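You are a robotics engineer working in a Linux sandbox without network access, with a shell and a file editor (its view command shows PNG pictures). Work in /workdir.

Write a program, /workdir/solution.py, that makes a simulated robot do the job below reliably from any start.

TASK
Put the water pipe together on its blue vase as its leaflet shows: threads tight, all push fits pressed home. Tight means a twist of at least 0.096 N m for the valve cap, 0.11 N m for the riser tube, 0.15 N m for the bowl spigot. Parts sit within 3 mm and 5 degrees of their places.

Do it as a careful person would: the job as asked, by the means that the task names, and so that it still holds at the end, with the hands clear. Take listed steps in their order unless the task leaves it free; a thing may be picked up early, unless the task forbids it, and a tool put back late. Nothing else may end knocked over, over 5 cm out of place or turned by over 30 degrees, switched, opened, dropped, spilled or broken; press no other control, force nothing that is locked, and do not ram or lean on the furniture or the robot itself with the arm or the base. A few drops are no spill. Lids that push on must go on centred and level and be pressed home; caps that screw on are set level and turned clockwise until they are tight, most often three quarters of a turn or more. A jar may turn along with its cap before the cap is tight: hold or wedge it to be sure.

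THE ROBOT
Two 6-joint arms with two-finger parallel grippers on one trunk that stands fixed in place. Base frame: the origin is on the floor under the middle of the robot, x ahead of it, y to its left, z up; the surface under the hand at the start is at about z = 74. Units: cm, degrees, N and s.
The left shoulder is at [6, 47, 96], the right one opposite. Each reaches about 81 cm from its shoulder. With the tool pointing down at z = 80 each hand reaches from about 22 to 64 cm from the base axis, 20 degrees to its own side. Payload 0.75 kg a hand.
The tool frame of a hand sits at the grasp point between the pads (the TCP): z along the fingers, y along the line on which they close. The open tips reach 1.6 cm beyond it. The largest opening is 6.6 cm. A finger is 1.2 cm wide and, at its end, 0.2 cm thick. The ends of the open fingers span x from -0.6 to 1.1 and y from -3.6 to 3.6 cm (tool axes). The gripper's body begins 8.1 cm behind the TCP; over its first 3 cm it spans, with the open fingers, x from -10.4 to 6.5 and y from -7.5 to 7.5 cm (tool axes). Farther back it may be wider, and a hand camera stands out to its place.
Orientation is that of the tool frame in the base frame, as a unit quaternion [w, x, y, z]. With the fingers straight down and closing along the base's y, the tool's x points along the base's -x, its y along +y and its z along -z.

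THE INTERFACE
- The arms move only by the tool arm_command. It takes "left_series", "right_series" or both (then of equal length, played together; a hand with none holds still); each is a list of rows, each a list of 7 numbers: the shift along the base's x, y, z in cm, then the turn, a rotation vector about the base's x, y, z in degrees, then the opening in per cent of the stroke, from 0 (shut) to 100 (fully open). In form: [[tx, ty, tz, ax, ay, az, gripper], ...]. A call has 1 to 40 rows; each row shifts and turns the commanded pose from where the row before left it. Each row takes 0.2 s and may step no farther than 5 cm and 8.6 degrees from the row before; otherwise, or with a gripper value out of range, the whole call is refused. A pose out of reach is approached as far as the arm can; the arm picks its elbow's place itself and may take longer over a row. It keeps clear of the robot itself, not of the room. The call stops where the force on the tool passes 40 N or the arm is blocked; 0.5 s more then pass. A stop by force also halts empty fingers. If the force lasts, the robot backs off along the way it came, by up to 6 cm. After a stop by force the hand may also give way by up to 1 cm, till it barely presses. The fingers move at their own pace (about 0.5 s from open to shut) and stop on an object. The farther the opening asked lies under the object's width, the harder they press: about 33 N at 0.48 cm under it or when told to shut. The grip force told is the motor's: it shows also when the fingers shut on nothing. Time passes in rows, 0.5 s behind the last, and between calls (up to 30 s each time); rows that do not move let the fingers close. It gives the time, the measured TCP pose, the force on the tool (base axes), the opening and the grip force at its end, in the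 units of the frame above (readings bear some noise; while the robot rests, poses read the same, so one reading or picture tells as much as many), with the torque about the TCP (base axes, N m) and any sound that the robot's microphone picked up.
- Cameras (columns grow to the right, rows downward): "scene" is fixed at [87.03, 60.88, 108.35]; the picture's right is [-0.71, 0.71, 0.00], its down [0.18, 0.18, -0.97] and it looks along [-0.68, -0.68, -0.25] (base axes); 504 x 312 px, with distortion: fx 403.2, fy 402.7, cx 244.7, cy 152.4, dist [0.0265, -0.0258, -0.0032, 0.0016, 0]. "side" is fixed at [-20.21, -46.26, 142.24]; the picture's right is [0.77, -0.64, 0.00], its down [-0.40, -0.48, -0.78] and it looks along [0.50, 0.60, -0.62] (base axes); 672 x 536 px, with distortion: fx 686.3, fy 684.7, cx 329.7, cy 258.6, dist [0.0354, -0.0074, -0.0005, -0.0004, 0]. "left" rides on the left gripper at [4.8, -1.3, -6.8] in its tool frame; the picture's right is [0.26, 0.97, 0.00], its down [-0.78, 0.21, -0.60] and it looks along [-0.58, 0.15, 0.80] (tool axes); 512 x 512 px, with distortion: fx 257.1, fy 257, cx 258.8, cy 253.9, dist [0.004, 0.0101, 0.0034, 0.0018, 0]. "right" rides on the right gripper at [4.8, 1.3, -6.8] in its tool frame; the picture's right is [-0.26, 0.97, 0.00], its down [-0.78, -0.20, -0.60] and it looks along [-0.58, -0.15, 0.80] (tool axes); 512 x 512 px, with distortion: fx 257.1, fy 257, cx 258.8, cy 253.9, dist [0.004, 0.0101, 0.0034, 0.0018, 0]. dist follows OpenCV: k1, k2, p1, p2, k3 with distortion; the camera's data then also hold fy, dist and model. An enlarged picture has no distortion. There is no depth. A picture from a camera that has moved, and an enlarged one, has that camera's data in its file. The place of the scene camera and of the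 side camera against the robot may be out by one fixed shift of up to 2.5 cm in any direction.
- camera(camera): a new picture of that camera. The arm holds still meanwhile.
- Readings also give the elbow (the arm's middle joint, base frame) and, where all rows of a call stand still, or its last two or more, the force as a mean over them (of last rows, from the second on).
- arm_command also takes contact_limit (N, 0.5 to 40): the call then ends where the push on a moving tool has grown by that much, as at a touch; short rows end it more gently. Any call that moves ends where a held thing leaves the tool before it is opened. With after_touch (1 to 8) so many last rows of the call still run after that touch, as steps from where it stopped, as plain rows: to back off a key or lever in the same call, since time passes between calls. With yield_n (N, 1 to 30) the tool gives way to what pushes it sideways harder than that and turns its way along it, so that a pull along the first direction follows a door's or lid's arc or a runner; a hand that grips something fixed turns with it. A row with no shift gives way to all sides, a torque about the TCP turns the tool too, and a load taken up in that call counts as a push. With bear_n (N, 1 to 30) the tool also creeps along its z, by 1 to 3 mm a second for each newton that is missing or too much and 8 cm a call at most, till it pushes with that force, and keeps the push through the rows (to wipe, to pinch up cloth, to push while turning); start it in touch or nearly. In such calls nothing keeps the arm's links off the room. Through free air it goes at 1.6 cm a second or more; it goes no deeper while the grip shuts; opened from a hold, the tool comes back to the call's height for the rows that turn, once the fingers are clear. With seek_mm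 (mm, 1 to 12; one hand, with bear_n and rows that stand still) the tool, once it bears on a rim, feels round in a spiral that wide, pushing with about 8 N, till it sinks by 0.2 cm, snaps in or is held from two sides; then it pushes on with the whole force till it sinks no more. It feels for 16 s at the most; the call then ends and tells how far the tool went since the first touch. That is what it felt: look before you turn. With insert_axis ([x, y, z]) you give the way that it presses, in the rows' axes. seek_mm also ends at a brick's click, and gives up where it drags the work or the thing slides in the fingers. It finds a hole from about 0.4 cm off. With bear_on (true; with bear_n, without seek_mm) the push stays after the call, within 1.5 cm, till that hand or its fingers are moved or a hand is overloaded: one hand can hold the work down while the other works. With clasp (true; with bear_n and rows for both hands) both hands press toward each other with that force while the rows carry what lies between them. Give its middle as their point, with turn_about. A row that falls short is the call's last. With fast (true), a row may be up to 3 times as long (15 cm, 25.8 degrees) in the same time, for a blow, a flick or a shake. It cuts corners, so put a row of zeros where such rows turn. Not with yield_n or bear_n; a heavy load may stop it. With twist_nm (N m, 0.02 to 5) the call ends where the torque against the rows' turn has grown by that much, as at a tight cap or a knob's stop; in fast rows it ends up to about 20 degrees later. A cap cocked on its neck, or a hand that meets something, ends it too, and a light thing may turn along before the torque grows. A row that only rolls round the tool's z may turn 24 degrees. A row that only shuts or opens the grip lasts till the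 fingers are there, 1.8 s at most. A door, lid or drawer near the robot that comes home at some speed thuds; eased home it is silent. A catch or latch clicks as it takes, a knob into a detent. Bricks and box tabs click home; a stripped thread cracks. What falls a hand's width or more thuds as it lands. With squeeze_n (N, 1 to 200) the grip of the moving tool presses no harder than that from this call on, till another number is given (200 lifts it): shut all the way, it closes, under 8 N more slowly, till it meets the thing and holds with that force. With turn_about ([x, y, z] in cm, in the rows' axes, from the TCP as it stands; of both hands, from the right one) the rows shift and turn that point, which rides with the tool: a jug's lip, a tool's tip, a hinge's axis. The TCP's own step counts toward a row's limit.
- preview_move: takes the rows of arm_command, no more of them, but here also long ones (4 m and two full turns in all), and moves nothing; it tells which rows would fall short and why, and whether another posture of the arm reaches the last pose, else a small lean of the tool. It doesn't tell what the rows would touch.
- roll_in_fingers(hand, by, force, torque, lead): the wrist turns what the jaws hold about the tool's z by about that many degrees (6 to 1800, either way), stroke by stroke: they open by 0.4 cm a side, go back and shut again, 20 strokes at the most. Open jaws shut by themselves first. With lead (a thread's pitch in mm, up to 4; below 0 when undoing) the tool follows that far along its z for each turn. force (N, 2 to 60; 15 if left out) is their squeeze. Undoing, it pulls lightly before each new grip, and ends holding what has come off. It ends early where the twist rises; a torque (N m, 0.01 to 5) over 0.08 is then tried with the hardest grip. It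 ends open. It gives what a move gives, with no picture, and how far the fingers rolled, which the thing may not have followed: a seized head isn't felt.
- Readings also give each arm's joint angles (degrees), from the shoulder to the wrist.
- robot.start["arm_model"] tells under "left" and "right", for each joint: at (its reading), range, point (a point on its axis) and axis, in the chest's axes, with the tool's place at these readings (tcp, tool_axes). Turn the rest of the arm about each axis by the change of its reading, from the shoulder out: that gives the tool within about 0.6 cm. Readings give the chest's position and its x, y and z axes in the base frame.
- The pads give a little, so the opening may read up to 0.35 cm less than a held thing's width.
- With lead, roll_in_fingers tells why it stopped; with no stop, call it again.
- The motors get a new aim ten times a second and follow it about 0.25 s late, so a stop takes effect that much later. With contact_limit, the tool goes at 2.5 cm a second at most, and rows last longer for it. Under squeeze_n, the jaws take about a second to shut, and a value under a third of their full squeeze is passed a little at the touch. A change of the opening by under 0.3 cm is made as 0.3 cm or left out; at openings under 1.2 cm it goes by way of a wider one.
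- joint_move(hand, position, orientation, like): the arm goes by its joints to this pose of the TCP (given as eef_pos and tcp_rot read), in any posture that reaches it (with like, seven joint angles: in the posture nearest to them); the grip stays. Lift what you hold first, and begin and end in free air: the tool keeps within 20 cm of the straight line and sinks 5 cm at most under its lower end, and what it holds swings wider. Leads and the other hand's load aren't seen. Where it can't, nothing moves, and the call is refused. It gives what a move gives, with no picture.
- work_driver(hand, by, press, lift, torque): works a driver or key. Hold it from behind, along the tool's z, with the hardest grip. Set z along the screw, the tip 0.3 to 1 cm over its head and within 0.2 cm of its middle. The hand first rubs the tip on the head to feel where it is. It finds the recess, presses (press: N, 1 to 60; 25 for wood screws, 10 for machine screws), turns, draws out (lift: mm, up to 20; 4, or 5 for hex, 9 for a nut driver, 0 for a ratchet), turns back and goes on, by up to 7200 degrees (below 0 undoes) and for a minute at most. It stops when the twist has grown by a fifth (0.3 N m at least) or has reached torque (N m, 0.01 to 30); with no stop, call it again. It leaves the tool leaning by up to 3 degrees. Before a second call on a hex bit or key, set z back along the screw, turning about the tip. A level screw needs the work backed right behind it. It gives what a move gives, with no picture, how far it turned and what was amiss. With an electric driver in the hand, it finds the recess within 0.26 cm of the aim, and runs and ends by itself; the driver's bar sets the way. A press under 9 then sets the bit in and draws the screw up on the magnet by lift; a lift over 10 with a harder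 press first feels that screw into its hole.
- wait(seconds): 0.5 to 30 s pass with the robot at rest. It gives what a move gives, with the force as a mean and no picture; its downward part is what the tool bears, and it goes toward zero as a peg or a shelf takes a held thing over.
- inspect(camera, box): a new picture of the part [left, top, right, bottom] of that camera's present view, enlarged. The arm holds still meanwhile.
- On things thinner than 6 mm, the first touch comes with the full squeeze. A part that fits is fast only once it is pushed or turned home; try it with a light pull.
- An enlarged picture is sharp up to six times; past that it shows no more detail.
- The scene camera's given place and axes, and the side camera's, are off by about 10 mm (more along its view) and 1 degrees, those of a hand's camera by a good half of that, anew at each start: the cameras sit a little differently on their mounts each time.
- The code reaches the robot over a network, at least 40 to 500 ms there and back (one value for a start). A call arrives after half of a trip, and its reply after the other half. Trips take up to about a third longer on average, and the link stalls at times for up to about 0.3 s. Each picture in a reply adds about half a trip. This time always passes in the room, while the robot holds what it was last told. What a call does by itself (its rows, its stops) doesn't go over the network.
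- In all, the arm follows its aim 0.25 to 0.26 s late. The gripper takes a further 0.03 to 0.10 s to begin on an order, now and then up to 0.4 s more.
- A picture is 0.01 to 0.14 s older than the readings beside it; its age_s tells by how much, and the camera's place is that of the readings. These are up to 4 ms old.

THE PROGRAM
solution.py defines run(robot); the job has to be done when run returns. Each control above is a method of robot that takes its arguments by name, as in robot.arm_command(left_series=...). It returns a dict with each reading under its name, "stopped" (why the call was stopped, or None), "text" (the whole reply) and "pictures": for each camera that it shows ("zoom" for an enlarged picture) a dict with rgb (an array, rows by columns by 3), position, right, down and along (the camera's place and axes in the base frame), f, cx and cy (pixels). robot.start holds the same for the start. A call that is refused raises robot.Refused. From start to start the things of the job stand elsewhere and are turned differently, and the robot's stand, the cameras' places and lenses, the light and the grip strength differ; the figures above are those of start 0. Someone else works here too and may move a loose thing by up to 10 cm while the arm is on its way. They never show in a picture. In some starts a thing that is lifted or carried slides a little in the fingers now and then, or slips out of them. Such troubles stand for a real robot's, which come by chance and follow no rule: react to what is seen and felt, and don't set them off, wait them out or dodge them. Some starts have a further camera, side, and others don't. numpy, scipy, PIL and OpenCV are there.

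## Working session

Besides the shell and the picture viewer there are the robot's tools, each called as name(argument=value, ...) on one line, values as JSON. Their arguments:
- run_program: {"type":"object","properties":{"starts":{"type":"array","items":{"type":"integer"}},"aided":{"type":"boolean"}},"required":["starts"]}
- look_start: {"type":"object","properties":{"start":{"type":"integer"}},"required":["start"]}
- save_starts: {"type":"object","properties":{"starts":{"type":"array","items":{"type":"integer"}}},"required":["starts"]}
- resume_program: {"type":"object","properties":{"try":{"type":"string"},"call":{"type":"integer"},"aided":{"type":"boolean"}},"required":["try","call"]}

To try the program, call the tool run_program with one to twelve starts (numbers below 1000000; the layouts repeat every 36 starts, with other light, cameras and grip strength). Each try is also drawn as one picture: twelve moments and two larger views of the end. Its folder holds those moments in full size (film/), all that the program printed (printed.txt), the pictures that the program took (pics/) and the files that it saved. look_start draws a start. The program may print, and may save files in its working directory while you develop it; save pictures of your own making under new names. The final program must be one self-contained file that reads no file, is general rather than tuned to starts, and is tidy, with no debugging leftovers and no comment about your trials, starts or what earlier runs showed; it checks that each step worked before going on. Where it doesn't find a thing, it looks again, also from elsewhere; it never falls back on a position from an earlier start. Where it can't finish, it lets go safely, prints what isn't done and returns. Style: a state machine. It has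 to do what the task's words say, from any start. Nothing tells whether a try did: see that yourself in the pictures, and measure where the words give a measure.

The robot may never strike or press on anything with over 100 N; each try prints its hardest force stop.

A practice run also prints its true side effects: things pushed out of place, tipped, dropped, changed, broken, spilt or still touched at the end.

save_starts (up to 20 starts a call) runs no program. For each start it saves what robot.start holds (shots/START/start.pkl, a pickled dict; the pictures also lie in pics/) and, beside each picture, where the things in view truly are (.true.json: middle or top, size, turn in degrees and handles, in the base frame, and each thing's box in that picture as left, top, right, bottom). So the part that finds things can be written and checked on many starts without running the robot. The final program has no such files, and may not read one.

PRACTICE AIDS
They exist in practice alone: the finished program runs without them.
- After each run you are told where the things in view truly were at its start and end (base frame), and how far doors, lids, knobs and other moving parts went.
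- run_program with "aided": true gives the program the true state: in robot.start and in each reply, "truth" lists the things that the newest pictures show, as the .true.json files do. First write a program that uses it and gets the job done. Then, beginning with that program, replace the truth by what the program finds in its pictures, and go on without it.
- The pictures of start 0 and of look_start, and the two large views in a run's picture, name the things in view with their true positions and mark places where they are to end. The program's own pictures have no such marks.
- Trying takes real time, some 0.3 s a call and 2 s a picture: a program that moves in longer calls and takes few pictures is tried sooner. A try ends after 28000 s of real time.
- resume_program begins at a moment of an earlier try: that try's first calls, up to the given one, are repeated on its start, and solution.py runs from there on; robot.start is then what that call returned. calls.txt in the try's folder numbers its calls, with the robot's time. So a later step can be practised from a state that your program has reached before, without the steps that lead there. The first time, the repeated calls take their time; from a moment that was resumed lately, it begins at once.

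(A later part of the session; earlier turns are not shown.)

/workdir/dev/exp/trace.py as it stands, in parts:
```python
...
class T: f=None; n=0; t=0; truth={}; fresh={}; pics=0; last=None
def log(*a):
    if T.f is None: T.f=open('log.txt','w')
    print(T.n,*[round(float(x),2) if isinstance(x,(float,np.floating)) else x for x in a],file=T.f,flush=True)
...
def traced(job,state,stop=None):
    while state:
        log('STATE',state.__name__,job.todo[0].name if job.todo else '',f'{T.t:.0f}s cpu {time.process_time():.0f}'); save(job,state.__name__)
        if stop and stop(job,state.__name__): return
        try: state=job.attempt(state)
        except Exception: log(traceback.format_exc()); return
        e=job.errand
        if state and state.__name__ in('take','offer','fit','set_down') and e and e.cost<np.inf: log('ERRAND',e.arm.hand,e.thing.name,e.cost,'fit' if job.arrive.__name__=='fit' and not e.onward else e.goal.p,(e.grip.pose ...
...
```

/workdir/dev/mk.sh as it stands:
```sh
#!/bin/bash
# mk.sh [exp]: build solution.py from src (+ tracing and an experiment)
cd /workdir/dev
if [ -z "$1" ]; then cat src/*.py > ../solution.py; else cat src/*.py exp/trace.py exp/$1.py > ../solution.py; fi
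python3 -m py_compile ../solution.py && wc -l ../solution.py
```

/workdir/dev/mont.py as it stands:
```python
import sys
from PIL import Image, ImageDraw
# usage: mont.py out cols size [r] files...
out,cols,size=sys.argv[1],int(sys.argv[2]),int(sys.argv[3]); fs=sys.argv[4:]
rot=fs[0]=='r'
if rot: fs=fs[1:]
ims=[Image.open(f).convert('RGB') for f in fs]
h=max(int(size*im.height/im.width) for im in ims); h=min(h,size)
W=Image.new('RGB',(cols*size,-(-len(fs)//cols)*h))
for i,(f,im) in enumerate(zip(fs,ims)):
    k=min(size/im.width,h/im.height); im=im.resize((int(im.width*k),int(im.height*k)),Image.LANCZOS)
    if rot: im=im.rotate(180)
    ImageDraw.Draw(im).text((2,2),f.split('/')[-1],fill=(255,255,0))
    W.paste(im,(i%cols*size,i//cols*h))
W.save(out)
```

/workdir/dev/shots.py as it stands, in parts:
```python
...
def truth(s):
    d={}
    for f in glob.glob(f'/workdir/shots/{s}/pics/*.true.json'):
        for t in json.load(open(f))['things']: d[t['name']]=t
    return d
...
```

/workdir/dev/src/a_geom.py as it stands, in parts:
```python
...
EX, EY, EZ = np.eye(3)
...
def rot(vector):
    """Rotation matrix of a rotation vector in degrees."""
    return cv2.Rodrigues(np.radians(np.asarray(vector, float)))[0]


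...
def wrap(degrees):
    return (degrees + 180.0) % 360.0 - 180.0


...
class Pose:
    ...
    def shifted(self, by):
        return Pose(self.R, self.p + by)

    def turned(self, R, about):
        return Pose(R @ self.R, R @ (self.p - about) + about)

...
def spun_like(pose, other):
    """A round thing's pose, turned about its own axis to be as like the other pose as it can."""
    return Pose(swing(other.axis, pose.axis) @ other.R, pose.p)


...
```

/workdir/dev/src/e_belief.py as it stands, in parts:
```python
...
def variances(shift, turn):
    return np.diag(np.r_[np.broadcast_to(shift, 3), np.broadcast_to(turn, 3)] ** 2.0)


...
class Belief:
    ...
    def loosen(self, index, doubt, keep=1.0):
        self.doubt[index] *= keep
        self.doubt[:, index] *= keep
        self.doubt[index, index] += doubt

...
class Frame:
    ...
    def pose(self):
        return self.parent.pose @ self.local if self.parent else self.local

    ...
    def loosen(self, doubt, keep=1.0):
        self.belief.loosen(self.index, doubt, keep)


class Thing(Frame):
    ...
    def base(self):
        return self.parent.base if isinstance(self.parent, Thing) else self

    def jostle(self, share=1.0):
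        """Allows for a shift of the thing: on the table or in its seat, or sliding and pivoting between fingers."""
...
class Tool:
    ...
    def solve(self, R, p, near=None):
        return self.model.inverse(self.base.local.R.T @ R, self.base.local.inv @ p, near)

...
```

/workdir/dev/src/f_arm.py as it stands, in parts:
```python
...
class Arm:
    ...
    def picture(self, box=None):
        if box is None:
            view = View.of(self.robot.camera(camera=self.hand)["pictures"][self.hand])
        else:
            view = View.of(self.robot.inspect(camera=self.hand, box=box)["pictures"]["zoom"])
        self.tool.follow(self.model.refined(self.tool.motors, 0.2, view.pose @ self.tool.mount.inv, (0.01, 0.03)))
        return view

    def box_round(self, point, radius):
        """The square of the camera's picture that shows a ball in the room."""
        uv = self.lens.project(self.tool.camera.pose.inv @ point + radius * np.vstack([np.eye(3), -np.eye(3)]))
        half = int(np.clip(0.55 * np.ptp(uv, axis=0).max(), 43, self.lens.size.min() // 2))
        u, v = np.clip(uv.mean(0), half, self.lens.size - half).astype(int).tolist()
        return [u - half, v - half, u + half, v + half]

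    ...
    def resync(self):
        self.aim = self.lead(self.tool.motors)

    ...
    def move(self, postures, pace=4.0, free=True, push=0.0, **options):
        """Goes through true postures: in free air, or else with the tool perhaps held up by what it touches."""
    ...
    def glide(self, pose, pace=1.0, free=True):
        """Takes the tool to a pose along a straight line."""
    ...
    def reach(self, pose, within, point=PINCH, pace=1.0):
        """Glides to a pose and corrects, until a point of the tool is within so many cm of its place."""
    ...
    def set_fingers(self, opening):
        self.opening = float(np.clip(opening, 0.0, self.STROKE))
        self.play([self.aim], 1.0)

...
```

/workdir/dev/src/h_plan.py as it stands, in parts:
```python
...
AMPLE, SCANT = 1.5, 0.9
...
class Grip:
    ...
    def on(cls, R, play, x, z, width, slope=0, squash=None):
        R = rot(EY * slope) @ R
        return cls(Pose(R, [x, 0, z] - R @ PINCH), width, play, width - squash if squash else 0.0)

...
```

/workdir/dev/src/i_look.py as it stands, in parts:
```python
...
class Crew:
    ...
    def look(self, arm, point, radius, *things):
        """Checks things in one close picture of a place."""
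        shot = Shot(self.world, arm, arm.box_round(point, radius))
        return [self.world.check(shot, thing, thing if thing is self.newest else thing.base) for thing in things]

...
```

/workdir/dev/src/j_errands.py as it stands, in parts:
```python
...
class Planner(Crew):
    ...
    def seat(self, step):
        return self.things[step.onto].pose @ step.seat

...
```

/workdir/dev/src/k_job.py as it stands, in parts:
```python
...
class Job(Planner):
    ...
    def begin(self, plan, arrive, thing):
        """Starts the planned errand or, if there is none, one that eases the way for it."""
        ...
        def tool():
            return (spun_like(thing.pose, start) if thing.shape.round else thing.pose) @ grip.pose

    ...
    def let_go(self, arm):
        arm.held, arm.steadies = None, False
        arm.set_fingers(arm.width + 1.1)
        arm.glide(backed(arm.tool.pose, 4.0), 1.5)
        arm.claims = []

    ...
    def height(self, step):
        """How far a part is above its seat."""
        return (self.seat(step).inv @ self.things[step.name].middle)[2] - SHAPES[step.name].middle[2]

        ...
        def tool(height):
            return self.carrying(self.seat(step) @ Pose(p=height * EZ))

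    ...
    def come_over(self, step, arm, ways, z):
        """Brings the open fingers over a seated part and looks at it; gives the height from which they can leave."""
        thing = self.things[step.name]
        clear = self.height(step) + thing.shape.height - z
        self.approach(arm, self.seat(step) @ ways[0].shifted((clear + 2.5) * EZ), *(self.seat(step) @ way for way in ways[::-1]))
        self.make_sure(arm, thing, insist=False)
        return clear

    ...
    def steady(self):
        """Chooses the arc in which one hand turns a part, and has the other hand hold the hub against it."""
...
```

View /workdir/runs/030_start6/film.png

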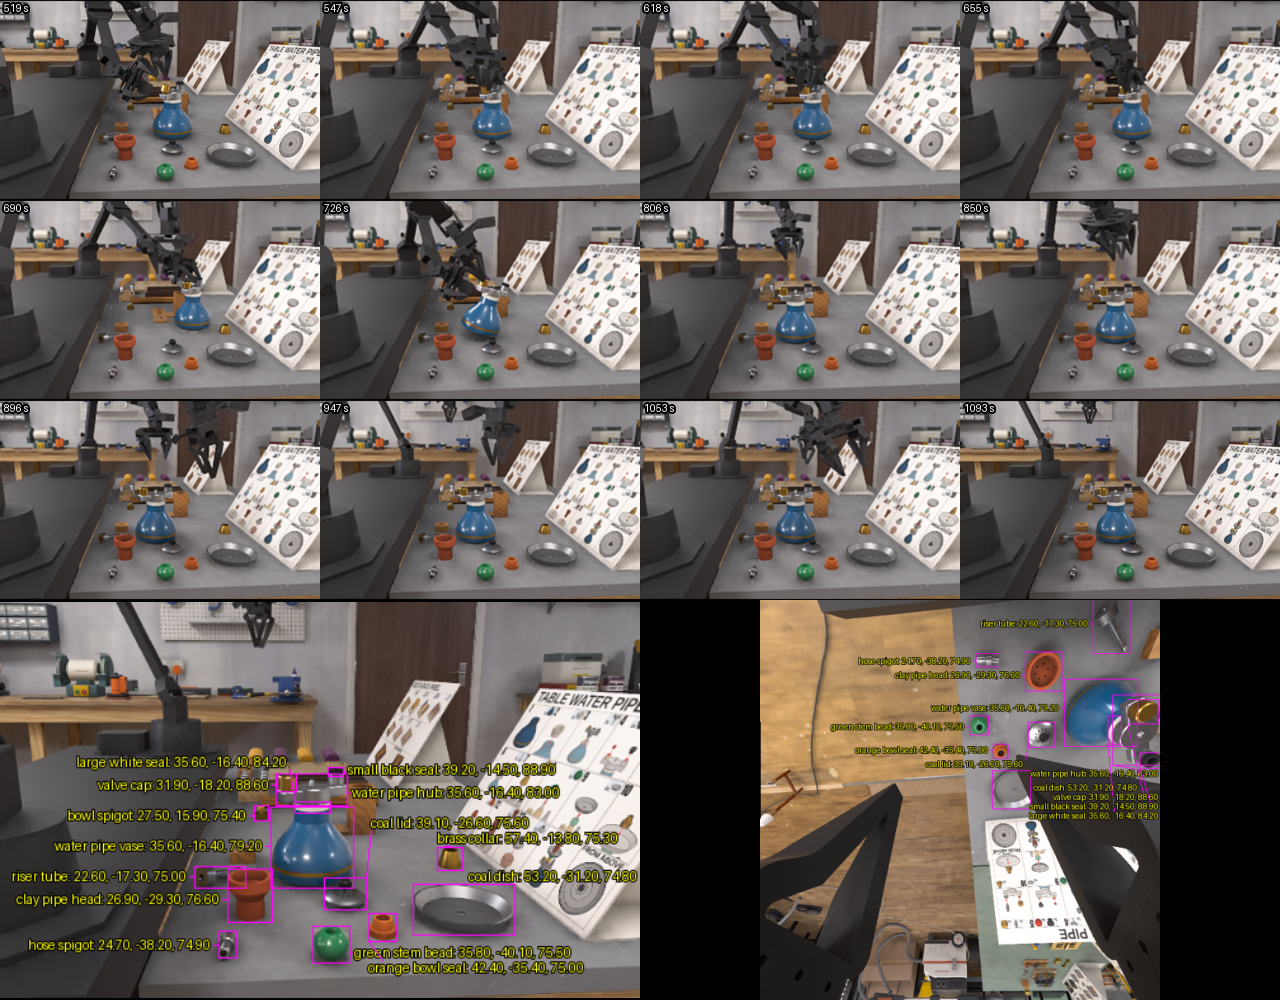

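```bash
cd /workdir/dev
cat > exp/e5.py <<'E'
def run(robot):
    j,_=begin(robot,'024_start6/ck_0348_screw.pkl'); j.steady(); self=j
    step, arm, arc = self.todo[0], self.worker, self.arc
    thing, hub, (z, width), start = self.things[step.name], self.things["hub"], step.pinch, self.seat(step)
    def poses(height): return [spun_like(self.seat(step), start) @ way.shifted(height * EZ) for way in arc]
    def sol(p): return arm.tool.solve(p.R,p.p,arm.tool.q)[0]
    def tr():
        arm.picture(arm.box_round(thing.middle,6)); c=T.truth['valve cap']; h=T.truth['hub']
        return c['yaw'],c['centre'],h['yaw'],h['centre']
    arm.opening=width+AMPLE; self.come_over(step,arm,arc,z)
    for p in poses(3.0)[1:9]:
        arm.move([sol(p)]); a=arm.torque.copy(); r=j.robot.wait(seconds=1.0); log('AIR',a,r['right_wrist_torque'])
    log(r['text'])
    arm.move([sol(poses(3.0)[0])])
    total=0; still=0; last=None
    for stroke in range(4):
        height, arm.opening = self.height(step), width + SCANT
        arm.reach(poses(height)[0], 0.12); arm.set_fingers(0)
        p0=poses(height)[0]; c=self.seat(step).p; a=0
        while a<270 and still<5:
            d=45 if total<620 else 6
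            a+=d; total+=d
            arm.move([sol(p0.turned(rot(-EZ*x),c)) for x in np.linspace(a-d,a,4 if d>15 else 2)[1:]],1.0,False,4.0)
            t=tr(); m=arm.torque.copy(); lag=(arm.aim-arm.tool.motors)[5]
            w=j.robot.wait(seconds=0.5)['right_wrist_torque'] if d<15 else ''
            log('TW',total,m,w,'lag',lag,t)
            still=still+1 if last is not None and abs(wrap(t[0]-t[2]-last))<2 else 0
            last=t[0]-t[2]
        arm.resync(); arm.set_fingers(width+SCANT)
        if still>=5: break
        thing.loosen(variances([0.03, 0.03, 0.1], 1.0)); hub.base.jostle(.3)
        self.look(arm, (hub.middle + 3 * thing.middle) / 4, 7.0, hub, thing)
        arm.move([sol(p) for p in poses(self.height(step)+.15)[:1]])
    log('END',tr())
    arm.glide(arm.tool.pose.shifted(4*EZ)); self.let_go(arm.other)
    traced(j,j.confirm,lambda job,s: s=='recover' or job.todo[0].name=='collar')
E
grep -n "def wrap\|def turned\|def inverse" -A12 src/a_geom.py | head -70; ./mk.sh e5
```

```text
56:def wrap(degrees):
57-    return (degrees + 180.0) % 360.0 - 180.0
58-
59-
60-def heading(v):
61-    return math.degrees(math.atan2(v[1], v[0]))
62-
63-
64-def level(degrees):
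65-    """The level unit vector with this heading."""
66-    return np.array([math.cos(math.radians(degrees)), math.sin(math.radians(degrees)), 0.0])
67-
68-
--
91:    def turned(self, R, about):
92-        return Pose(R @ self.R, R @ (self.p - about) + about)
93-
94-    def toward(self, other, share):
95-        return Pose(rot(rotvec(other.R @ self.R.T) * share) @ self.R, self.p + (other.p - self.p) * share)
96-
97-
98-def difference(pose, other, point):
99-    """The shift of a body point (cm) and the turn (degrees) from the other pose to this one."""
100-    return np.r_[pose @ point - other @ point, np.degrees(cv2.Rodrigues(pose.R @ other.R.T)[0].ravel())]
101-
102-
103-def nudged(pose, change, point):
--
184:    def inverse(self, R, p, near=None):
185-        """Joint angles, and the room (degrees) left to the nearest limit; below 0 it is out of reach."""
186-        w = p - self.hand * R[..., 2] - self.shoulder
187-        out, far = np.hypot(w[..., 0], w[..., 1]), norm(w, axis=-1)
188-        bend = np.arccos(np.clip((far ** 2 - self.upper ** 2 - self.fore ** 2) / (2 * self.upper * self.fore), -1, 1))
189-        lean = np.arctan2(out, w[..., 2]) - np.arctan2(self.fore * np.sin(bend), self.upper + self.fore * np.cos(bend))
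190-        waist = np.arctan2(w[..., 1], w[..., 0])
191-        M = np.swapaxes(turns(2, waist) @ turns(1, lean + bend), -1, -2) @ R
192-        roll = np.arctan2(M[..., 1, 2], M[..., 0, 2])
193-        pitch = np.arccos(np.clip(M[..., 2, 2], -1, 1))
194-        spin = np.arctan2(M[..., 1, 0] - M[..., 0, 1], M[..., 0, 0] + M[..., 1, 1]) - roll
195-        q = wrap(np.degrees(np.stack([waist, lean - self.crank, bend + self.crank, roll, pitch, spin], -1)) * self.signs)
196-        flipped = wrap(q * [1, 1, 1, 1, -1, 1] + [0, 0, 0, 180, 0, 180])
2464 ../solution.py
```

resume_program(try="024_start6", call=348, aided=true)

```text
start 6: the program ran to its end; ended at 849 s after 218 calls; force stops 0; side effects: wp riser is still touched; picture: runs/031_start6/film.png
truly, at the start (base frame, cm): water pipe vase middle [40.8, -13.7, 79.2], turned -88.0 degrees; valve ball middle [38.5, 5.5, 76.8], turned -90.0 degrees; brass collar middle [57.4, -13.8, 75.3], turned 17.0 degrees; green stem bead middle [35.8, -40.1, 75.5], turned -179.0 degrees; coal dish middle [53.2, -31.2, 74.8], turned 87.0 degrees; coal lid middle [39.1, -26.6, 75.6], turned -111.0 degrees; large white seal middle [48.1, -2.7, 75.2], turned 95.0 degrees; water pipe hub middle [50.0, 9.4, 76.6], turned 72.0 degrees; valve cap middle [55.7, -4.0, 75.0], turned -15.0 degrees; small black seal middle [53.1, 19.0, 74.9], turned -11.0 degrees; hose spigot middle [24.7, -38.2, 74.9], turned -95.0 degrees; riser tube middle [22.6, -17.3, 75.0], turned 115.0 degrees; bowl spigot middle [27.5, 15.9, 75.4], turned -9.0 degrees; orange bowl seal middle [42.4, -35.4, 75.0], turned -72.0 degrees; clay pipe head middle [26.9, -29.3, 76.6], turned -14.0 degrees; oak cap rail middle [40.5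, 24.9, 75.3], turned 0.0 degrees
truly, at the end (base frame, cm): water pipe vase middle [40.4, -13.6, 79.2], turned -96.0 degrees; brass collar middle [57.4, -13.8, 75.3], turned 17.0 degrees; green stem bead middle [35.8, -40.1, 75.5], turned -179.0 degrees; coal dish middle [53.2, -31.2, 74.8], turned 87.0 degrees; coal lid middle [39.1, -26.6, 75.6], turned -111.0 degrees; large white seal middle [40.4, -13.6, 84.2], turned 21.0 degrees; water pipe hub middle [40.4, -13.6, 83.0], turned 42.0 degrees; valve cap middle [37.5, -16.3, 88.8], turned -48.0 degrees; small black seal middle [43.5, -10.7, 88.9], turned -93.0 degrees; hose spigot middle [43.6, -10.7, 90.5], turned -48.0 degrees; riser tube middle [40.7, -13.9, 92.8], turned -165.0 degrees; bowl spigot middle [27.5, 15.9, 75.4], turned -9.0 degrees; orange bowl seal middle [42.4, -35.4, 75.0], turned -72.0 degrees; clay pipe head middle [26.9, -29.3, 76.6], turned -14.0 degrees; water pipe leaflet middle [73.2, -17.8, 87.3], turned -88.0 degrees; oak cap rail middle [40.5, 24.9, 75.3], turned 0.0 degrees
```

```bash
cd /workdir/dev; ./lg 031 | grep "AIR\|TW\|END\|STATE\|PRINT\|CONFIRM\|ERRAND\|HOLD\|twist\|heard\|STOP\|Error" | cut -c1-170 | head -120; grep -A28 "AIR" ../runs/031*/log.txt | grep -i "torque\|mean" | head -4 | cut -c1-400
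```

```text
348 HOLD 4.88 [4.11 0. 11.55] [-0.5 -0.86 -0.1]
359 AIR [-0.09 0.06 0.08] [-0.01 0.08 0.1]
361 AIR [-0.07 0.09 0.07] [-0.1 0.03 0.09]
363 AIR [-0.06 0.02 0.07] [-0.1 0.0 0.08]
365 AIR [0.07 -0.03 0.06] [0.08 -0.02 0.06]
367 AIR [-0.06 0.05 0.05] [-0.03 0.03 0.06]
369 AIR [-0.11 0. 0.08] [-0.07 0.01 0.05]
371 AIR [-0.01 0.05 0.08] [0.05 0.03 0.06]
373 AIR [0.08 0. 0.11] [0.0 0.01 0.06]
378 TW 45 [0.11 -0.13 0.07] lag 1.05 (-85.0 [38.1 -16.9 88.9] 49.0 [40.8 -13.8 83.0])
380 TW 90 [0.12 0.04 0.06] lag 0.71 (-130.0 [38.1 -16.9 88.9] 49.0 [40.8 -13.8 83.0])
382 TW 135 [0.15 -0.16 0.12] lag 0.86 (-175.0 [38.1 -16.9 88.9] 49.0 [40.8 -13.8 83.0])
384 TW 180 [0.02 -0.19 0.17] lag 1.0 (140.0 [38.1 -16.9 88.9] 49.0 [40.8 -13.8 83.0])
386 TW 225 [0.12 -0.06 0.13] lag 0.59 (95.0 [38.1 -16.9 88.8] 49.0 [40.8 -13.8 83.0])
388 TW 270 [0. -0.04 0.12] lag 0.49 (50.0 [38.1 -16.9 88.8] 49.0 [40.8 -13.8 83.0])
396 TW 315 [0.12 -0.02 0.11] lag 0.62 (27.0 [38.1 -16.9 88.8] 49.0 [40.8 -13.8 83.0])
398 TW 360 [0.13 0.05 0.09] lag 0.15 (-18.0 [38.0 -16.9 88.8] 49.0 [40.7 -13.8 83.0])
400 TW 405 [0.14 -0.18 0.11] lag 0.4 (-63.0 [38.0 -16.9 88.8] 49.0 [40.7 -13.8 83.0])
402 TW 450 [0.01 -0.18 0.14] lag 0.64 (-107.0 [38.0 -16.9 88.8] 49.0 [40.7 -13.8 83.0])
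404 TW 495 [0.29 -0.01 0.13] lag 0.54 (-152.0 [38.0 -16.9 88.8] 49.0 [40.7 -13.9 83.0])
406 TW 540 [0.04 -0.03 0.16] lag 0.32 (163.0 [38.0 -16.9 88.7] 49.0 [40.7 -13.9 83.0])
413 TW 585 [0.09 -0.05 0.05] lag 1.07 (119.0 [38.0 -17.0 88.7] 49.0 [40.7 -13.9 83.0])
415 TW 630 [0.04 -0.04 0.07] lag 1.06 (74.0 [38.0 -17.0 88.7] 49.0 [40.7 -13.9 83.0])
418 TW 636 [0.04 -0.02 0.07] [0.1 -0.05 0.08] lag 1.26 (68.0 [38.0 -17.0 88.7] 49.0 [40.7 -13.9 83.0])
421 TW 642 [0.05 -0.05 0.08] [0.02 -0.02 0.08] lag 1.22 (62.0 [38.0 -17.0 88.7] 49.0 [40.7 -13.9 83.0])
424 TW 648 [-0.12 0.31 0.08] [-0.07 0.19 0.04] lag 1.01 (56.0 [38.0 -17.0 88.7] 49.0 [40.7 -13.9 83.0])
427 TW 654 [0.01 0.03 0.08] [0.0 -0.04 0.09] lag 0.89 (50.0 [38.0 -17.0 88.7] 49.0 [40.7 -13.9 83.0])
430 TW 660 [-0.01 -0.08 0.1] [0.02 -0.05 0.07] lag 1.09 (45.0 [38.0 -17.0 88.7] 49.0 [40.7 -13.9 83.0])
433 TW 666 [-0.18 0.31 0.05] [-0.13 0.26 0.07] lag 0.95 (38.0 [38.0 -17.0 88.7] 49.0 [40.7 -13.9 83.0])
436 TW 672 [0.14 0.01 0.08] [0.1 0.02 0.11] lag 0.86 (32.0 [38.0 -17.0 88.7] 49.0 [40.7 -13.9 83.0])
439 TW 678 [-0.15 0.34 0.08] [-0.15 0.29 0.02] lag 0.71 (27.0 [38.0 -17.0 88.6] 49.0 [40.7 -13.9 83.0])
442 TW 684 [0.14 -0.08 0.08] [0.11 -0.16 0.02] lag 0.82 (21.0 [38.0 -17.0 88.6] 49.0 [40.7 -13.9 83.0])
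445 TW 690 [0.03 -0.05 0.12] [0.0 -0.02 0.15] lag 0.84 (15.0 [38.0 -17.0 88.6] 49.0 [40.7 -13.9 83.0])
448 TW 696 [-0.13 0.09 0.16] [0.03 0.0 0.05] lag 0.95 (9.0 [38.0 -17.0 88.6] 49.0 [40.7 -13.9 83.0])
451 TW 702 [0.06 0.06 0.06] [-0.01 0.01 0.05] lag 0.71 (3.0 [38.0 -17.0 88.6] 49.0 [40.7 -13.9 83.0])
454 TW 708 [-0.16 0.08 0.14] [0.02 0.03 0.13] lag 1.04 (-3.0 [38.0 -17.0 88.6] 49.0 [40.7 -13.9 83.0])
457 TW 714 [0.16 0.05 0.06] [0.03 -0.02 0.08] lag 0.67 (-9.0 [38.0 -17.0 88.6] 49.0 [40.7 -13.9 83.0])
460 TW 720 [-0.05 0.05 0.15] [0.08 0.01 0.13] lag 1.0 (-15.0 [38.0 -17.0 88.6] 49.0 [40.7 -13.9 83.0])
463 TW 726 [0.1 0.02 0.16] [0.15 0.0 0.18] lag 0.93 (-20.0 [38.0 -17.0 88.6] 49.0 [40.7 -13.9 83.0])
466 TW 732 [0.14 0.04 0.18] [0.15 0.01 0.18] lag 0.89 (-26.0 [38.0 -17.0 88.6] 49.0 [40.7 -13.9 83.0])
469 TW 738 [0.1 -0.03 0.26] [0.15 -0.05 0.25] lag 1.15 (-31.0 [38.0 -17.0 88.6] 49.0 [40.7 -13.9 83.0])
472 TW 744 [0.09 0.04 0.25] [0.1 -0.04 0.25] lag 1.0 (-36.0 [38.0 -17.0 88.6] 49.0 [40.7 -13.9 83.0])
475 TW 750 [-0.03 0.19 0.25] [-0.01 0.15 0.24] lag 0.9 (-41.0 [38.0 -17.0 88.6] 48.0 [40.7 -13.9 83.0])
478 TW 756 [0.09 0. 0.38] [0.09 -0.02 0.37] lag 0.86 (-42.0 [37.9 -16.9 88.6] 48.0 [40.6 -13.9 83.0])
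481 TW 762 [-0.05 0.07 0.37] [-0.13 0.09 0.35] lag 1.04 (-43.0 [37.8 -16.9 88.6] 47.0 [40.6 -13.9 83.0])
484 TW 768 [0. -0.1 0.36] [-0.02 -0.09 0.34] lag 1.19 (-44.0 [37.6 -16.8 88.6] 46.0 [40.5 -13.9 83.0])
487 TW 774 [-0.12 0.17 0.3] [-0.19 0.13 0.27] lag 0.95 (-45.0 [37.5 -16.7 88.6] 45.0 [40.4 -13.8 83.0])
490 TW 780 [0.02 -0.14 0.3] [0.01 -0.18 0.32] lag 1.04 (-45.0 [37.5 -16.7 88.6] 45.0 [40.4 -13.8 83.0])
492 END (-45.0 [37.5 -16.7 88.6] 45.0 [40.4 -13.8 83.0])
495 STATE confirm valve cap 720s cpu 10
496 CONFIRM valve cap 0.13 0
496 STATE choose hose spigot 720s cpu 10
496 ERRAND right hose spigot 14.49 fit [0. 3.35] tilts 13.34 96.89
496 STATE take hose spigot 720s cpu 11
505 STATE carry hose spigot 736s cpu 13
505 ERRAND right hose spigot 6.52 fit [0.11 3.5] tilts 13.25 98.41
505 STATE fit hose spigot 736s cpu 13
527 STATE choose hose spigot 771s cpu 19
527 STATE fasten hose spigot 771s cpu 19
527 STATE press hose spigot 771s cpu 19
535 r 4 [43.35 -10.09 94.12] F [2.6 2.1 11.9] w 0.0 26.0 {'heard': 'pop'}
537 r 5 [43.42 -10.04 93.99] F [5.1 4.7 23.6] w 0.0 25.8 {'heard': 'snap'}
540 STATE confirm hose spigot 802s cpu 20
543 CONFIRM hose spigot 0.03 0
543 STATE choose riser 808s cpu 20
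543 ERRAND right riser 7.82 fit [0. 3.] tilts 29.21 72.5
543 STATE take riser 808s cpu 21
552 STATE carry riser 823s cpu 23
552 ERRAND right riser 4.35 fit [0.03 3.] tilts 28.39 73.41
552 STATE fit riser 823s cpu 23
566 PRINT In 'fit': the riser did not go in.
566 STATE recover riser 849s cpu 33
left_mean force: [-1.95, 4.52, 2.68]
left_wrist_torque: [0.06, -0.03, -0.15]
right_mean force: [-1.53, -2.72, -0.34]
right_wrist_torque: [0.0, 0.01, 0.06]
```

```bash
cd /workdir/dev; W=170 ./lg 031 "STATE confirm valve"
```

```text
495 STATE confirm valve cap 720s cpu 10
496 l hub ok 0.58 0.29 23 [40.59 -13.71 82.96] t0.9 loc [0.09 -0.07 -6.01] TRUE [40.4 -13.8 83.0] t0
496 l valve cap ok 0.7 0.74 9 [37.8 -16.75 88.72] t0.6 loc [-4.13 0.03 10.85] TRUE [37.5 -16.7 88.6] t0
496 CONFIRM valve cap 0.13 0
496 STATE choose hose spigot 720s cpu 10
496 ERRAND right hose spigot 14.49 fit [0. 3.35] tilts 13.34 96.89
496 STATE take hose spigot 720s cpu 11
497 r 19 [25.96 -38.51 80.84] F [0.1 0.8 2.2] w 2.27 0.0 
498 r hose spigot ok 0.49 0.99 1 [24.64 -38.09 74.87] t90.4 TRUE [24.7 -38.2 74.9] t90
499 r 5 [25.41 -38.96 78.18] F [0.1 0.7 2.8] w 2.27 0.0 miss [-0.1 -0.1 0.6]
500 r hose spigot ok 0.53 1.0 0 [24.65 -38.12 74.86] t90.5 TRUE [24.7 -38.2 74.9] t90
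501 r 3 [24.93 -39.16 76.55] F [1. 0.3 0.9] w 2.27 0.0 miss [-1.3 -0.9 -0.1]
502 r 2 [24.9 -39.14 76.01] F [0.1 -1.6 2.9] w 2.27 0.2 miss [-0.1 -0.6 0.2]
503 r 1 [24.88 -39.15 76.01] F [0.7 -0.4 8.] w 1.06 33.0 
504 r 6 [24.81 -39.29 80.48] F [0.2 0. -4.] w 1.06 33.5 miss [-1.5 -0.1 -0.1]
505 r hose spigot ok 0.49 0.47 0 [24.57 -38.05 79.31] t91.9 loc [-3.19 0.01 0.86] TRUE [24.6 -38.2 79.4] t91
505 STATE carry hose spigot 736s cpu 13
505 ERRAND right hose spigot 6.52 fit [0.11 3.5] tilts 13.25 98.41
505 STATE fit hose spigot 736s cpu 13
506 r 28 [43.02 -11.09 93.99] F [-7.2 -3. 2.] w 1.06 33.2 
507 r black seal ok 0.8 0.38 4 [43.38 -10.84 88.94] t0.5 loc [4.07 -0.02 11.11] TRUE [43.3 -10.9 88.9] t0
507 r hose spigot ok 0.5 0.48 0 [43.82 -10.95 94.5] t2.6 loc [-3.13 0.01 0.86] TRUE [43.7 -11.0 94.5] t2
508 l 11 [40.85 -3.59 92.81] F [3.3 -4.2 -4.] w 6.61 0.0 
509 l black seal ok 0.73 0.82 0 [43.38 -10.85 88.95] t0.3 loc [4.07 -0.03 11.13] TRUE [43.3 -10.9 88.9] t0
509 l hose spigot ok 0.55 0.79 1 [43.77 -10.86 94.51] t2.3 loc [-3.16 0.02 0.88] TRUE [43.8 -11.0 94.5] t2
510 r 4 [42.82 -11.13 92.69] F [0.2 1.2 1.7] w 1.06 32.8 miss [1.8 0.2 2.3]
511 r 2 [42.57 -11.23 92.25] F [1.5 0.7 1.] w 1.06 33.4 miss [-0.5 -0.6 -2.1]
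512 l 2 [40.93 -3.48 92.89] F [2.9 -1.9 -0.6] w 6.61 0.1 
513 l black seal ok 0.68 0.81 1 [43.38 -10.86 88.96] t0.2 loc [4.06 -0.03 11.13] TRUE [43.3 -10.9 88.9] t0
513 l hose spigot ok 0.52 0.84 1 [43.3 -10.93 92.69] t0.7 loc [-3.15 0.02 0.87] TRUE [43.3 -11.1 92.7] t1
514 r 3 [42.7 -11.18 91.94] F [-6.8 -4.6 2.3] w 1.06 32.5 miss [0.4 -0.1 0.1]
515 r black seal ok 0.8 0.33 1 [43.38 -10.86 88.93] t0.2 loc [4.07 -0.03 11.1] TRUE [43.3 -10.9 88.9] t0
515 r hose spigot ok 0.53 0.48 0 [43.53 -10.95 92.38] t0.3 loc [-3.14 0.01 0.86] TRUE [43.4 -11.0 92.4] t0
516 l black seal ok 0.66 0.71 0 [43.38 -10.86 88.93] t0.2 loc [4.06 -0.03 11.11] TRUE [43.3 -10.9 88.9] t0
516 l hose spigot ok 0.53 0.88 1 [43.52 -10.95 92.39] t0.4 loc [-3.14 0.01 0.87] TRUE [43.4 -11.0 92.4] t0
517 r 2 [42.65 -11.1 91.86] F [0.9 -0.6 1.1] w 1.06 33.4 miss [-0.1 0.5 1.7]
518 r 2 [42.57 -11.11 91.55] F [-1.3 -1.4 1.8] w 1.06 33.2 miss [-0.7 0.5 -1.6]
519 r 3 [42.54 -11.15 91.63] F [-2.5 -1.9 0.4] w 1.06 32.9 miss [-1.2 -0.1 -0.7]
520 r 2 [42.62 -11.15 91.71] F [-5.7 -2.4 1.4] w 1.06 33.0 miss [-0.8 0. 0.2]
521 r 4 [42.75 -11.1 91.29] F [-2.4 -0.7 3.6] w 1.06 33.5 miss [1.1 0.7 5.]
522 l black seal ok 0.65 0.57 9 [43.38 -10.85 88.94] t0.2 loc [4.07 -0.03 11.11] TRUE [43.4 -10.9 88.9] t0
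522 l hose spigot ok 0.55 0.83 0 [43.48 -10.79 91.77] t0.9 loc [-3.16 -0. 0.89] TRUE [43.5 -10.9 91.7] t1
523 r 3 [42.72 -11. 90.52] F [-0.8 0.2 2.3] w 1.06 32.5 miss [0.8 1.5 2.3]
524 l black seal ok 0.68 0.58 17 [43.39 -10.85 88.94] t0.2 loc [4.07 -0.03 11.12] TRUE [43.4 -10.9 88.9] t0
524 l hose spigot ok 0.54 0.76 1 [43.44 -10.74 90.95] t0.6 loc [-3.19 -0.07 0.88] TRUE [43.5 -10.9 90.9] t0
525 r 1 [42.77 -11.09 90.21] F [-4. -0.3 1.8] w 2.16 0.1 
526 r 6 [45.05 -14.34 89.92] F [-7.3 -2.2 3.3] w 2.16 0.1 miss [0.9 0.9 1.]
527 l black seal ok 0.57 0.56 2 [43.4 -10.85 88.95] t0.2 loc [4.08 -0.03 11.12] TRUE [43.4 -10.9 88.9] t0
527 l hose spigot ok 0.44 0.91 2 [43.43 -10.81 90.74] t0.3 loc [-0.02 0.04 0.65] TRUE [43.4 -10.8 90.7] t0
527 STATE choose hose spigot 771s cpu 19
527 STATE fasten hose spigot 771s cpu 19
527 STATE press hose spigot 771s cpu 19
528 l 18 [27.26 43.42 110.97] F [2.7 -1.8 1.6] w 6.61 0.0 
529 r 32 [43.39 -10.2 96.73] F [-6. -6.2 -2.3] w 3.46 0.1 
530 r hose spigot ok 0.59 1.0 0 [43.43 -10.81 90.75] t0.3 loc [-0.01 0.04 0.65] TRUE [43.4 -10.8 90.7] t0
531 r 5 [43.39 -10.16 94.54] F [1.5 1.1 1.3] w 0.0 25.6 miss [0.6 -0.5 -1.9]
532 r 3 [43.31 -10.08 94.87] F [-4. -4.7 -0.7] w 0.0 26.2 miss [-0.1 0.4 1.5]
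533 r 5 [43.31 -10.12 94.22] F [0.9 0.9 2.9] w 0.0 25.9 miss [-0. 0.1 0.1]
534 r 4 [43.26 -10.13 94.18] F [-4.1 -4. 3.5] w 0.0 25.6 
535 r 4 [43.35 -10.09 94.12] F [2.6 2.1 11.9] w 0.0 26.0 {'heard': 'pop'}
536 r 5 [43.3 -10.11 94.02] F [-0.3 -1.6 16.2] w 0.0 26.1 
537 r 5 [43.42 -10.04 93.99] F [5.1 4.7 23.6] w 0.0 25.8 {'heard': 'snap'}
538 r 4 [43.43 -10.04 93.98] F [3. 3.6 27.2] w 0.0 25.8 
539 r 12 [43.47 -10. 94.03] F [7.1 7.6 3.8] w 0.0 25.6 
540 r 6 [43.36 -10.1 97.06] F [-2.5 -2. -2.8] w 0.0 25.7 miss [0.1 0. -1.5]
540 STATE confirm hose spigot 802s cpu 20
542 l 19 [40.67 -3.53 92.49] F [-3.3 3.7 1.4] w 6.61 0.0 
543 l black seal ok 0.77 0.5 1 [43.4 -10.85 88.97] t0.2 loc [4.08 -0.03 11.14] TRUE [43.4 -10.9 89.0] t0
543 l hose spigot ok 0.45 0.9 1 [43.41 -10.82 90.65] t0.2 loc [-0.02 0.01 0.53] TRUE [43.4 -10.9 90.7] t0
543 CONFIRM hose spigot 0.03 0
543 STATE choose riser 808s cpu 20
543 ERRAND right riser 7.82 fit [0. 3.] tilts 29.21 72.5
543 STATE take riser 808s cpu 21
544 r 15 [24.79 -16.78 79.91] F [-3.6 -4.2 1.2] w 2.5 0.0 
545 r riser ok 0.47 1.0 1 [22.62 -17.1 74.98] t98.0 TRUE [22.6 -17.3 75.0] t99
546 r 6 [23.56 -17.24 77.49] F [0.3 -0.5 2.6] w 2.5 0.0 miss [0.3 0.3 0.7]
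547 r riser ok 0.61 1.0 0 [22.63 -17.08 74.99] t98.0 TRUE [22.6 -17.3 75.0] t99
548 r 3 [22.84 -17.51 76.08] F [1.1 0.6 2.2] w 2.5 0.1 miss [0.5 0.4 0.3]
549 r 2 [22.46 -17.65 75.44] F [1.2 0.3 1.7] w 2.5 0.0 miss [-0.9 0.3 -1.]
550 r 1 [22.44 -17.65 75.42] F [0.6 0.9 5.1] w 0.88 33.4 
551 r 7 [22.39 -17.6 79.91] F [1.2 1.9 -5.] w 0.88 32.2 miss [-0.9 -0.2 0.2]
552 r riser ok 0.65 0.62 0 [22.49 -17.1 79.39] t98.6 loc [3.17 -0.03 2.05] TRUE [22.5 -17.2 79.5] t99
552 STATE carry riser 823s cpu 23
552 ERRAND right riser 4.35 fit [0.03 3.] tilts 28.39 73.41
552 STATE fit riser 823s cpu 23
553 r 21 [38.32 -13.42 94.77] F [-1.5 1.8 2.2] w 0.88 32.7 
554 r hub ok 0.47 0.13 15 [40.5 -13.7 82.95] t1.1 loc [0.09 -0.07 -6.01] TRUE [40.4 -13.6 83.1] t0
554 r riser ok 0.58 0.64 0 [40.54 -14.14 94.83] t1.2 loc [3.19 -0.02 1.98] TRUE [40.6 -14.1 95.0] t1
555 l 3 [38.15 -6.26 91.24] F [-3.1 5.1 2.4] w 6.61 0.1 
556 l hub ok 0.38 0.3 1 [40.51 -13.7 82.96] t1.1 loc [0.09 -0.07 -6.01] TRUE [40.4 -13.6 83.1] t0
556 l riser ok 0.52 0.82 1 [40.53 -14.08 94.85] t1.2 loc [3.22 -0.02 1.95] TRUE [40.6 -14.1 94.9] t1
557 r 4 [38.31 -13.21 93.42] F [1.4 -0.4 3.1] w 0.88 33.0 miss [0.1 -0.5 0.]
558 l 2 [38.21 -6.37 91.3] F [-2.3 5.5 1.3] w 6.61 0.2 
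559 l hub ok 0.4 0.31 1 [40.51 -13.71 82.96] t1.1 loc [0.09 -0.07 -6.01] TRUE [40.4 -13.6 83.1] t0
559 l riser ok 0.47 0.9 0 [40.62 -13.93 93.53] t1.1 loc [3.22 -0.02 1.95] TRUE [40.6 -14.0 93.6] t1
560 r 2 [38.25 -13.1 92.93] F [0.1 0. 2.2] w 0.88 33.1 miss [-0.1 0.5 0.]
561 r riser ok 0.58 0.42 3 [40.64 -13.91 92.93] t1.3 loc [3.2 -0.03 2.01] TRUE [40.6 -13.9 93.1] t1
562 l hub ok 0.4 0.28 1 [40.51 -13.71 82.96] t1.1 loc [0.09 -0.07 -6.01] TRUE [40.4 -13.6 83.1] t0
562 l riser ok 0.51 0.91 6 [40.63 -13.89 92.97] t0.9 loc [3.2 -0.05 1.99] TRUE [40.6 -13.9 93.1] t1
563 r 2 [38.13 -13.09 92.74] F [0.8 0.1 1.7] w 0.88 33.1 miss [-0.6 0.9 0.6]
564 r 3 [38.21 -13.16 92.62] F [-1.6 0.8 1.9] w 0.88 33.2 miss [-0. 0.2 -0.3]
565 r 4 [38.33 -13.12 92.56] F [-2.3 -2.6 8.2] w 0.88 33.0 miss [1.4 0.4 7.9]
566 l hub None 0.34 0.32 -1 [40.52 -13.7 82.96] t1.1 loc [0.09 -0.06 -6.01] TRUE [40.4 -13.6 83.0] t2
566 l riser ok 0.5 0.92 1 [40.7 -13.85 92.68] t1.5 loc [3.25 -0.1 1.97] TRUE [40.7 -13.9 92.8] t3
566 PRINT In 'fit': the riser did not go in.
566 STATE recover riser 849s cpu 33
```

```bash
cd /workdir/dev; cat src/c_parts.py; cd ../runs/031_start6; ls pics | tail -8; python3 ../../dev/mont.py /tmp/m.png 4 330 fit_0554* fit_0562* fit_0566* fit_0543*
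```

```text
# ---------------------------------------------------------------- the kit (cm; z runs up each part as it is fitted)

S = SOFT
PORT = 4.11
TIP = 1.6
PINCH = np.array([0.3, 0.0, 1.2])
TABLE = 74.0
SHAPES = {
    "vase": Shape(Lathe([(0, 0), (5.05, 0), (5.89, 0.85, S), (6.02, 2.7, S), (5.35, 5.0, S), (3.74, 6.98, S),
                         (2.635, 8.61), (2.635, 10.5), (2.195, 10.5), (2.15, 10.2, S), (2.15, 8.0, S), (0, 8.0)],
                        marks=[(6.02, 1.98), (6.05, 2.62)])),
    "white seal": Shape(Lathe([(1.7, 0), (2.05, 0), (2.125, 0.2, S), (2.125, 1.6), (2.65, 1.6), (2.65, 2.5),
                               (1.8, 2.5), (1.7, 2.2, S)])),
    "hub": Shape(Lathe([(0, 0), (0.5, 0), (0.598, 0.2, S), (0.598, 6.68), (1.5, 6.68), (1.69, 7.08, S), (1.69, 8.5),
                        (2.44, 8.5), (2.595, 8.66), (2.595, 10.6), (0.39, 10.6), (0.39, 11.35, S), (0.3, 11.45),
                        (0, 11.45)]),
                 block((-5.37, 5.37), (-1.2, 1.2), (9.02, 10.59), 0.12),
                 Lathe([(0, 10.6), (0.89, 10.6), (0.89, 11.92), (0.7, 11.92), (0.7, 10.7, S), (0, 10.7)], (-PORT, 0)),
                 Lathe([(0, 10.6), (1.15, 10.6), (1.15, 12.11), (0.9, 12.11), (0.9, 10.7, S), (0, 10.7)], (PORT, 0))),
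    "ball": Shape(Lathe([(0.6 * math.sin(a), 0.6 - 0.6 * math.cos(a), S) for a in np.linspace(0, math.pi, 13)])),
    "black seal": Shape(Lathe([(0.5, 0), (0.75, 0), (0.812, 0.2, S), (0.812, 1.0), (1.148, 1.0), (1.148, 1.8),
                               (0.612, 1.8), (0.5, 1.5, S)])),
    "valve cap": Shape(Lathe([(0, 0), (1.29, 0), (1.29, 1.8), (1.095, 2.0), (0, 2.0)])),
    "hose spigot": Shape(Lathe([(0, 0), (0.39, 0), (0.49, 0.23, S), (0.49, 1.3), (0.8, 1.3), (0.94, 1.44), (0.94, 2.36),
                                (0.8, 2.5), (0.66, 2.5), (0.66, 3.81, S), (0.48, 4.1), (0, 4.1)],
                               marks=[(0.685, z) for z in (2.89, 3.09, 3.39, 3.59)])),
    "riser": Shape(Lathe([(0, 0.9), (0.4, 0.9, S), (0.4, 0.2, S), (0.5, 0), (1.396, 0), (1.396, 1.5), (0.496, 1.5),
                          (0.496, 7.39, S), (0.39, 7.51), (0.39, 8.25, S), (0.28, 8.4), (0, 8.4)])),
    "collar": Shape(Lathe([(0.53, 0), (1.783, 0), (1.783, 0.31, S), (1.095, 2.6), (0.53, 2.6)])),
    "bead": Shape(Lathe([(0.54, 0.2, S), (0.63, 0), (1.08, 0), (1.76, 0.7, S), (1.91, 1.5, S), (1.76, 2.3, S),
                         (1.08, 3.0), (0.63, 3.0), (0.54, 2.8, S)])),
    "dish": Shape(Lathe([(0.54, 0), (4.98, 0), (5.99, 1.59), (5.72, 1.59), (4.79, 0.26), (0.54, 0.26)])),
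    "bowl spigot": Shape(Lathe([(0, 0.9), (0.4, 0.9, S), (0.4, 0.2, S), (0.5, 0), (1.348, 0), (1.348, 1.3), (0.79, 1.3),
                                (0.79, 2.6, S), (0.694, 2.8), (0, 2.8)], marks=[(0.393, 2.81)])),
    "orange seal": Shape(Lathe([(0.815, 0), (1.597, 0), (1.597, 0.79), (1.177, 0.79), (1.177, 1.68, S), (1.08, 2.0),
                                (0.815, 2.0)])),
    "head": Shape(Lathe([(0, 0), (1.787, 0), (1.787, 1.77, S), (1.688, 2.4), (2.687, 3.8), (2.687, 5.2), (2.228, 5.2),
                         (2.228, 3.7), (0, 3.7)])),
    "lid": Shape(Lathe([(0, 0), (2.05, 0), (2.05, 0.65), (2.8, 0.65), (2.8, 0.95), (1.73, 1.58, S), (0.4, 1.62),
                        (0.4, 2.09), (0.57, 2.09), (0.885, 2.39), (0.885, 2.98), (0.6, 3.29), (0, 3.29)])),
    "rack": Shape(block((-2.48, 2.48), (-8.5, 8.5), (0, 0.7)), block((2.48, 5.65), (-2.4, 2.4), (0, 0.7)),
                  block((5.65, 10.47), (-2.41, 2.41), (0, 8.75)), peg(1.76, (8.65, 8.75), (8.06, 0)),
                  peg(0.6, (0.7, 2.3)), peg(0.3, (0.7, 1.88), (0, 6.27)), peg(0.3, (0.7, 1.88), (0, -6.27))),
    "block": Shape(block((-2.0, 2.0), (-2.0, 2.0), (0, 2.0)), peg(0.55, (1.9, 2.0))),
    "leaflet": Shape(Hull([(x, y, z) for x, z in ((-7.7, 0), (-7.2, 0), (7.6, 26.5), (8.1, 26.5)) for y in (-21, 21)])),
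}

FIXTURES = ("rack", "block", "leaflet")
WEIGHTS = {"vase": 5.0, "hub": 2.0, "dish": 1.0, "head": 0.8}

# Ranges of hue, saturation and brightness against the table, and the things that show them.
PAINTS = {
    "blue": ((190, 225), (0.25, 1.0), (0.2, 3.0), ["vase"]),
    "wood": ((24, 34), (0.3, 0.75), (0.3, 3.0), ["rack", "block"]),
    "clay": ((10, 19), (0.45, 0.85), (0.25, 3.0), ["head"]),
    "green": ((120, 165), (0.2, 1.0), (0.2, 3.0), ["bead"]),
    "orange": ((17, 25), (0.58, 1.0), (0.25, 3.0), ["orange seal"]),
    "red": ((-8, 10), (0.5, 1.0), (0.3, 3.0), ["ball"]),
    "brass": ((33, 55), (0.3, 1.0), (0.25, 3.0), ["collar", "bowl spigot", "valve cap"]),
    "white": ((15, 90), (0.03, 0.22), (0.45, 4.0), ["white seal"]),
    "paper": ((-60, 300), (0.0, 0.25), (1.1, 9.0), []),
    "steel": ((-60, 300), (0.0, 0.14), (0.0, 4.0), ["dish", "hub", "lid", "riser", "hose spigot"]),
    "black": ((-60, 300), (0.0, 0.25), (0.0, 0.5), ["black seal"]),
}
PAINT = {name: paint for paint, (*_, names) in PAINTS.items() for name in names}


def painted(colour, paint):
    low, high = np.array(PAINTS[paint][:3]).T
    return ((colour >= low) & (colour <= high)).all(-1)


@functools.lru_cache(None)
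def rests(name):
    """The ways in which a thing can rest on the table, as poses with its middle above the origin."""
    shape = SHAPES[name]
    points = shape.surface(0.1 if shape.radius < 5 else 0.25)[0]
    leans = [np.eye(3)]
    if name == "hub":
        leans += [rot(EY * 90) @ rot(EZ * spin) for spin in (90, 73, 107)] + [rot(EY * 180)]
    elif name not in FIXTURES + ("ball", "vase"):
        corners = np.vstack([shape.solids[0].profile, shape.solids[0].profile * [-1, 1]])
        hull, weight = ConvexHull(corners), np.array([0, points[:, 2].mean()])
        for (a, b), (nr, nz, _) in zip(corners[hull.simplices], hull.equations):
            if nr > -1e-6 and nz > -0.99 and norm(b - a) > 0.6 and -0.3 < unit(b - a) @ (weight - a) < norm(b - a) + 0.3:
                leans.append(swing([nr, 0, nz], -EZ))
    return [Pose(R, [*-(R @ shape.middle)[:2], TABLE - (points @ R[2]).min()]) for R in leans]


@functools.lru_cache(40)
def fingers(width):
    """The fingers at this opening, in the tool's frame: their wedge-shaped ends, and their roots."""
    tip = [(x, y, TIP) for x in (-0.16, 0.82) for y in (0, 0.155)]
    waist = [(-1.85, 0.46, -3.07), (-1.95, 2.22, -3.07), (1.74, 0.51, -3.07), (1.74, 2.24, -3.07)]
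    root = [(x, y, z) for x, z in [(-1.9, -2.9), (1.75, -2.9), (2.4, -3.9), (2.7, -4.7), (-2.7, -5.3), (2.1, -7.3),
                                   (-2.1, -7.3)] for y in (0.25 - 0.07 * z, 2.5 if z < -3 else 2.2)]
    return [Shape(*(Hull([(x, side * (width / 2 + y), z) for x, y, z in corners], crease=179) for side in (1, -1)))
            for corners in (tip + waist, root)]


RAIL = block((-2.4, 2.4), (-7.5, 7.5), (-9.7, -7.3))
HAND = Shape(RAIL, block((-3.2, 2.6), (-3, 3), (-22, -9.7)), block((-10.4, -3.2), (-2.2, 2.2), (-14.2, -10)),
             block((2.4, 6.5), (-2.3, 2.3), (-8.8, -6.3)))
620_zoom.json
620_zoom.png
622_zoom.json
622_zoom.png
623_zoom.json
623_zoom.png
627_zoom.json
627_zoom.png
```

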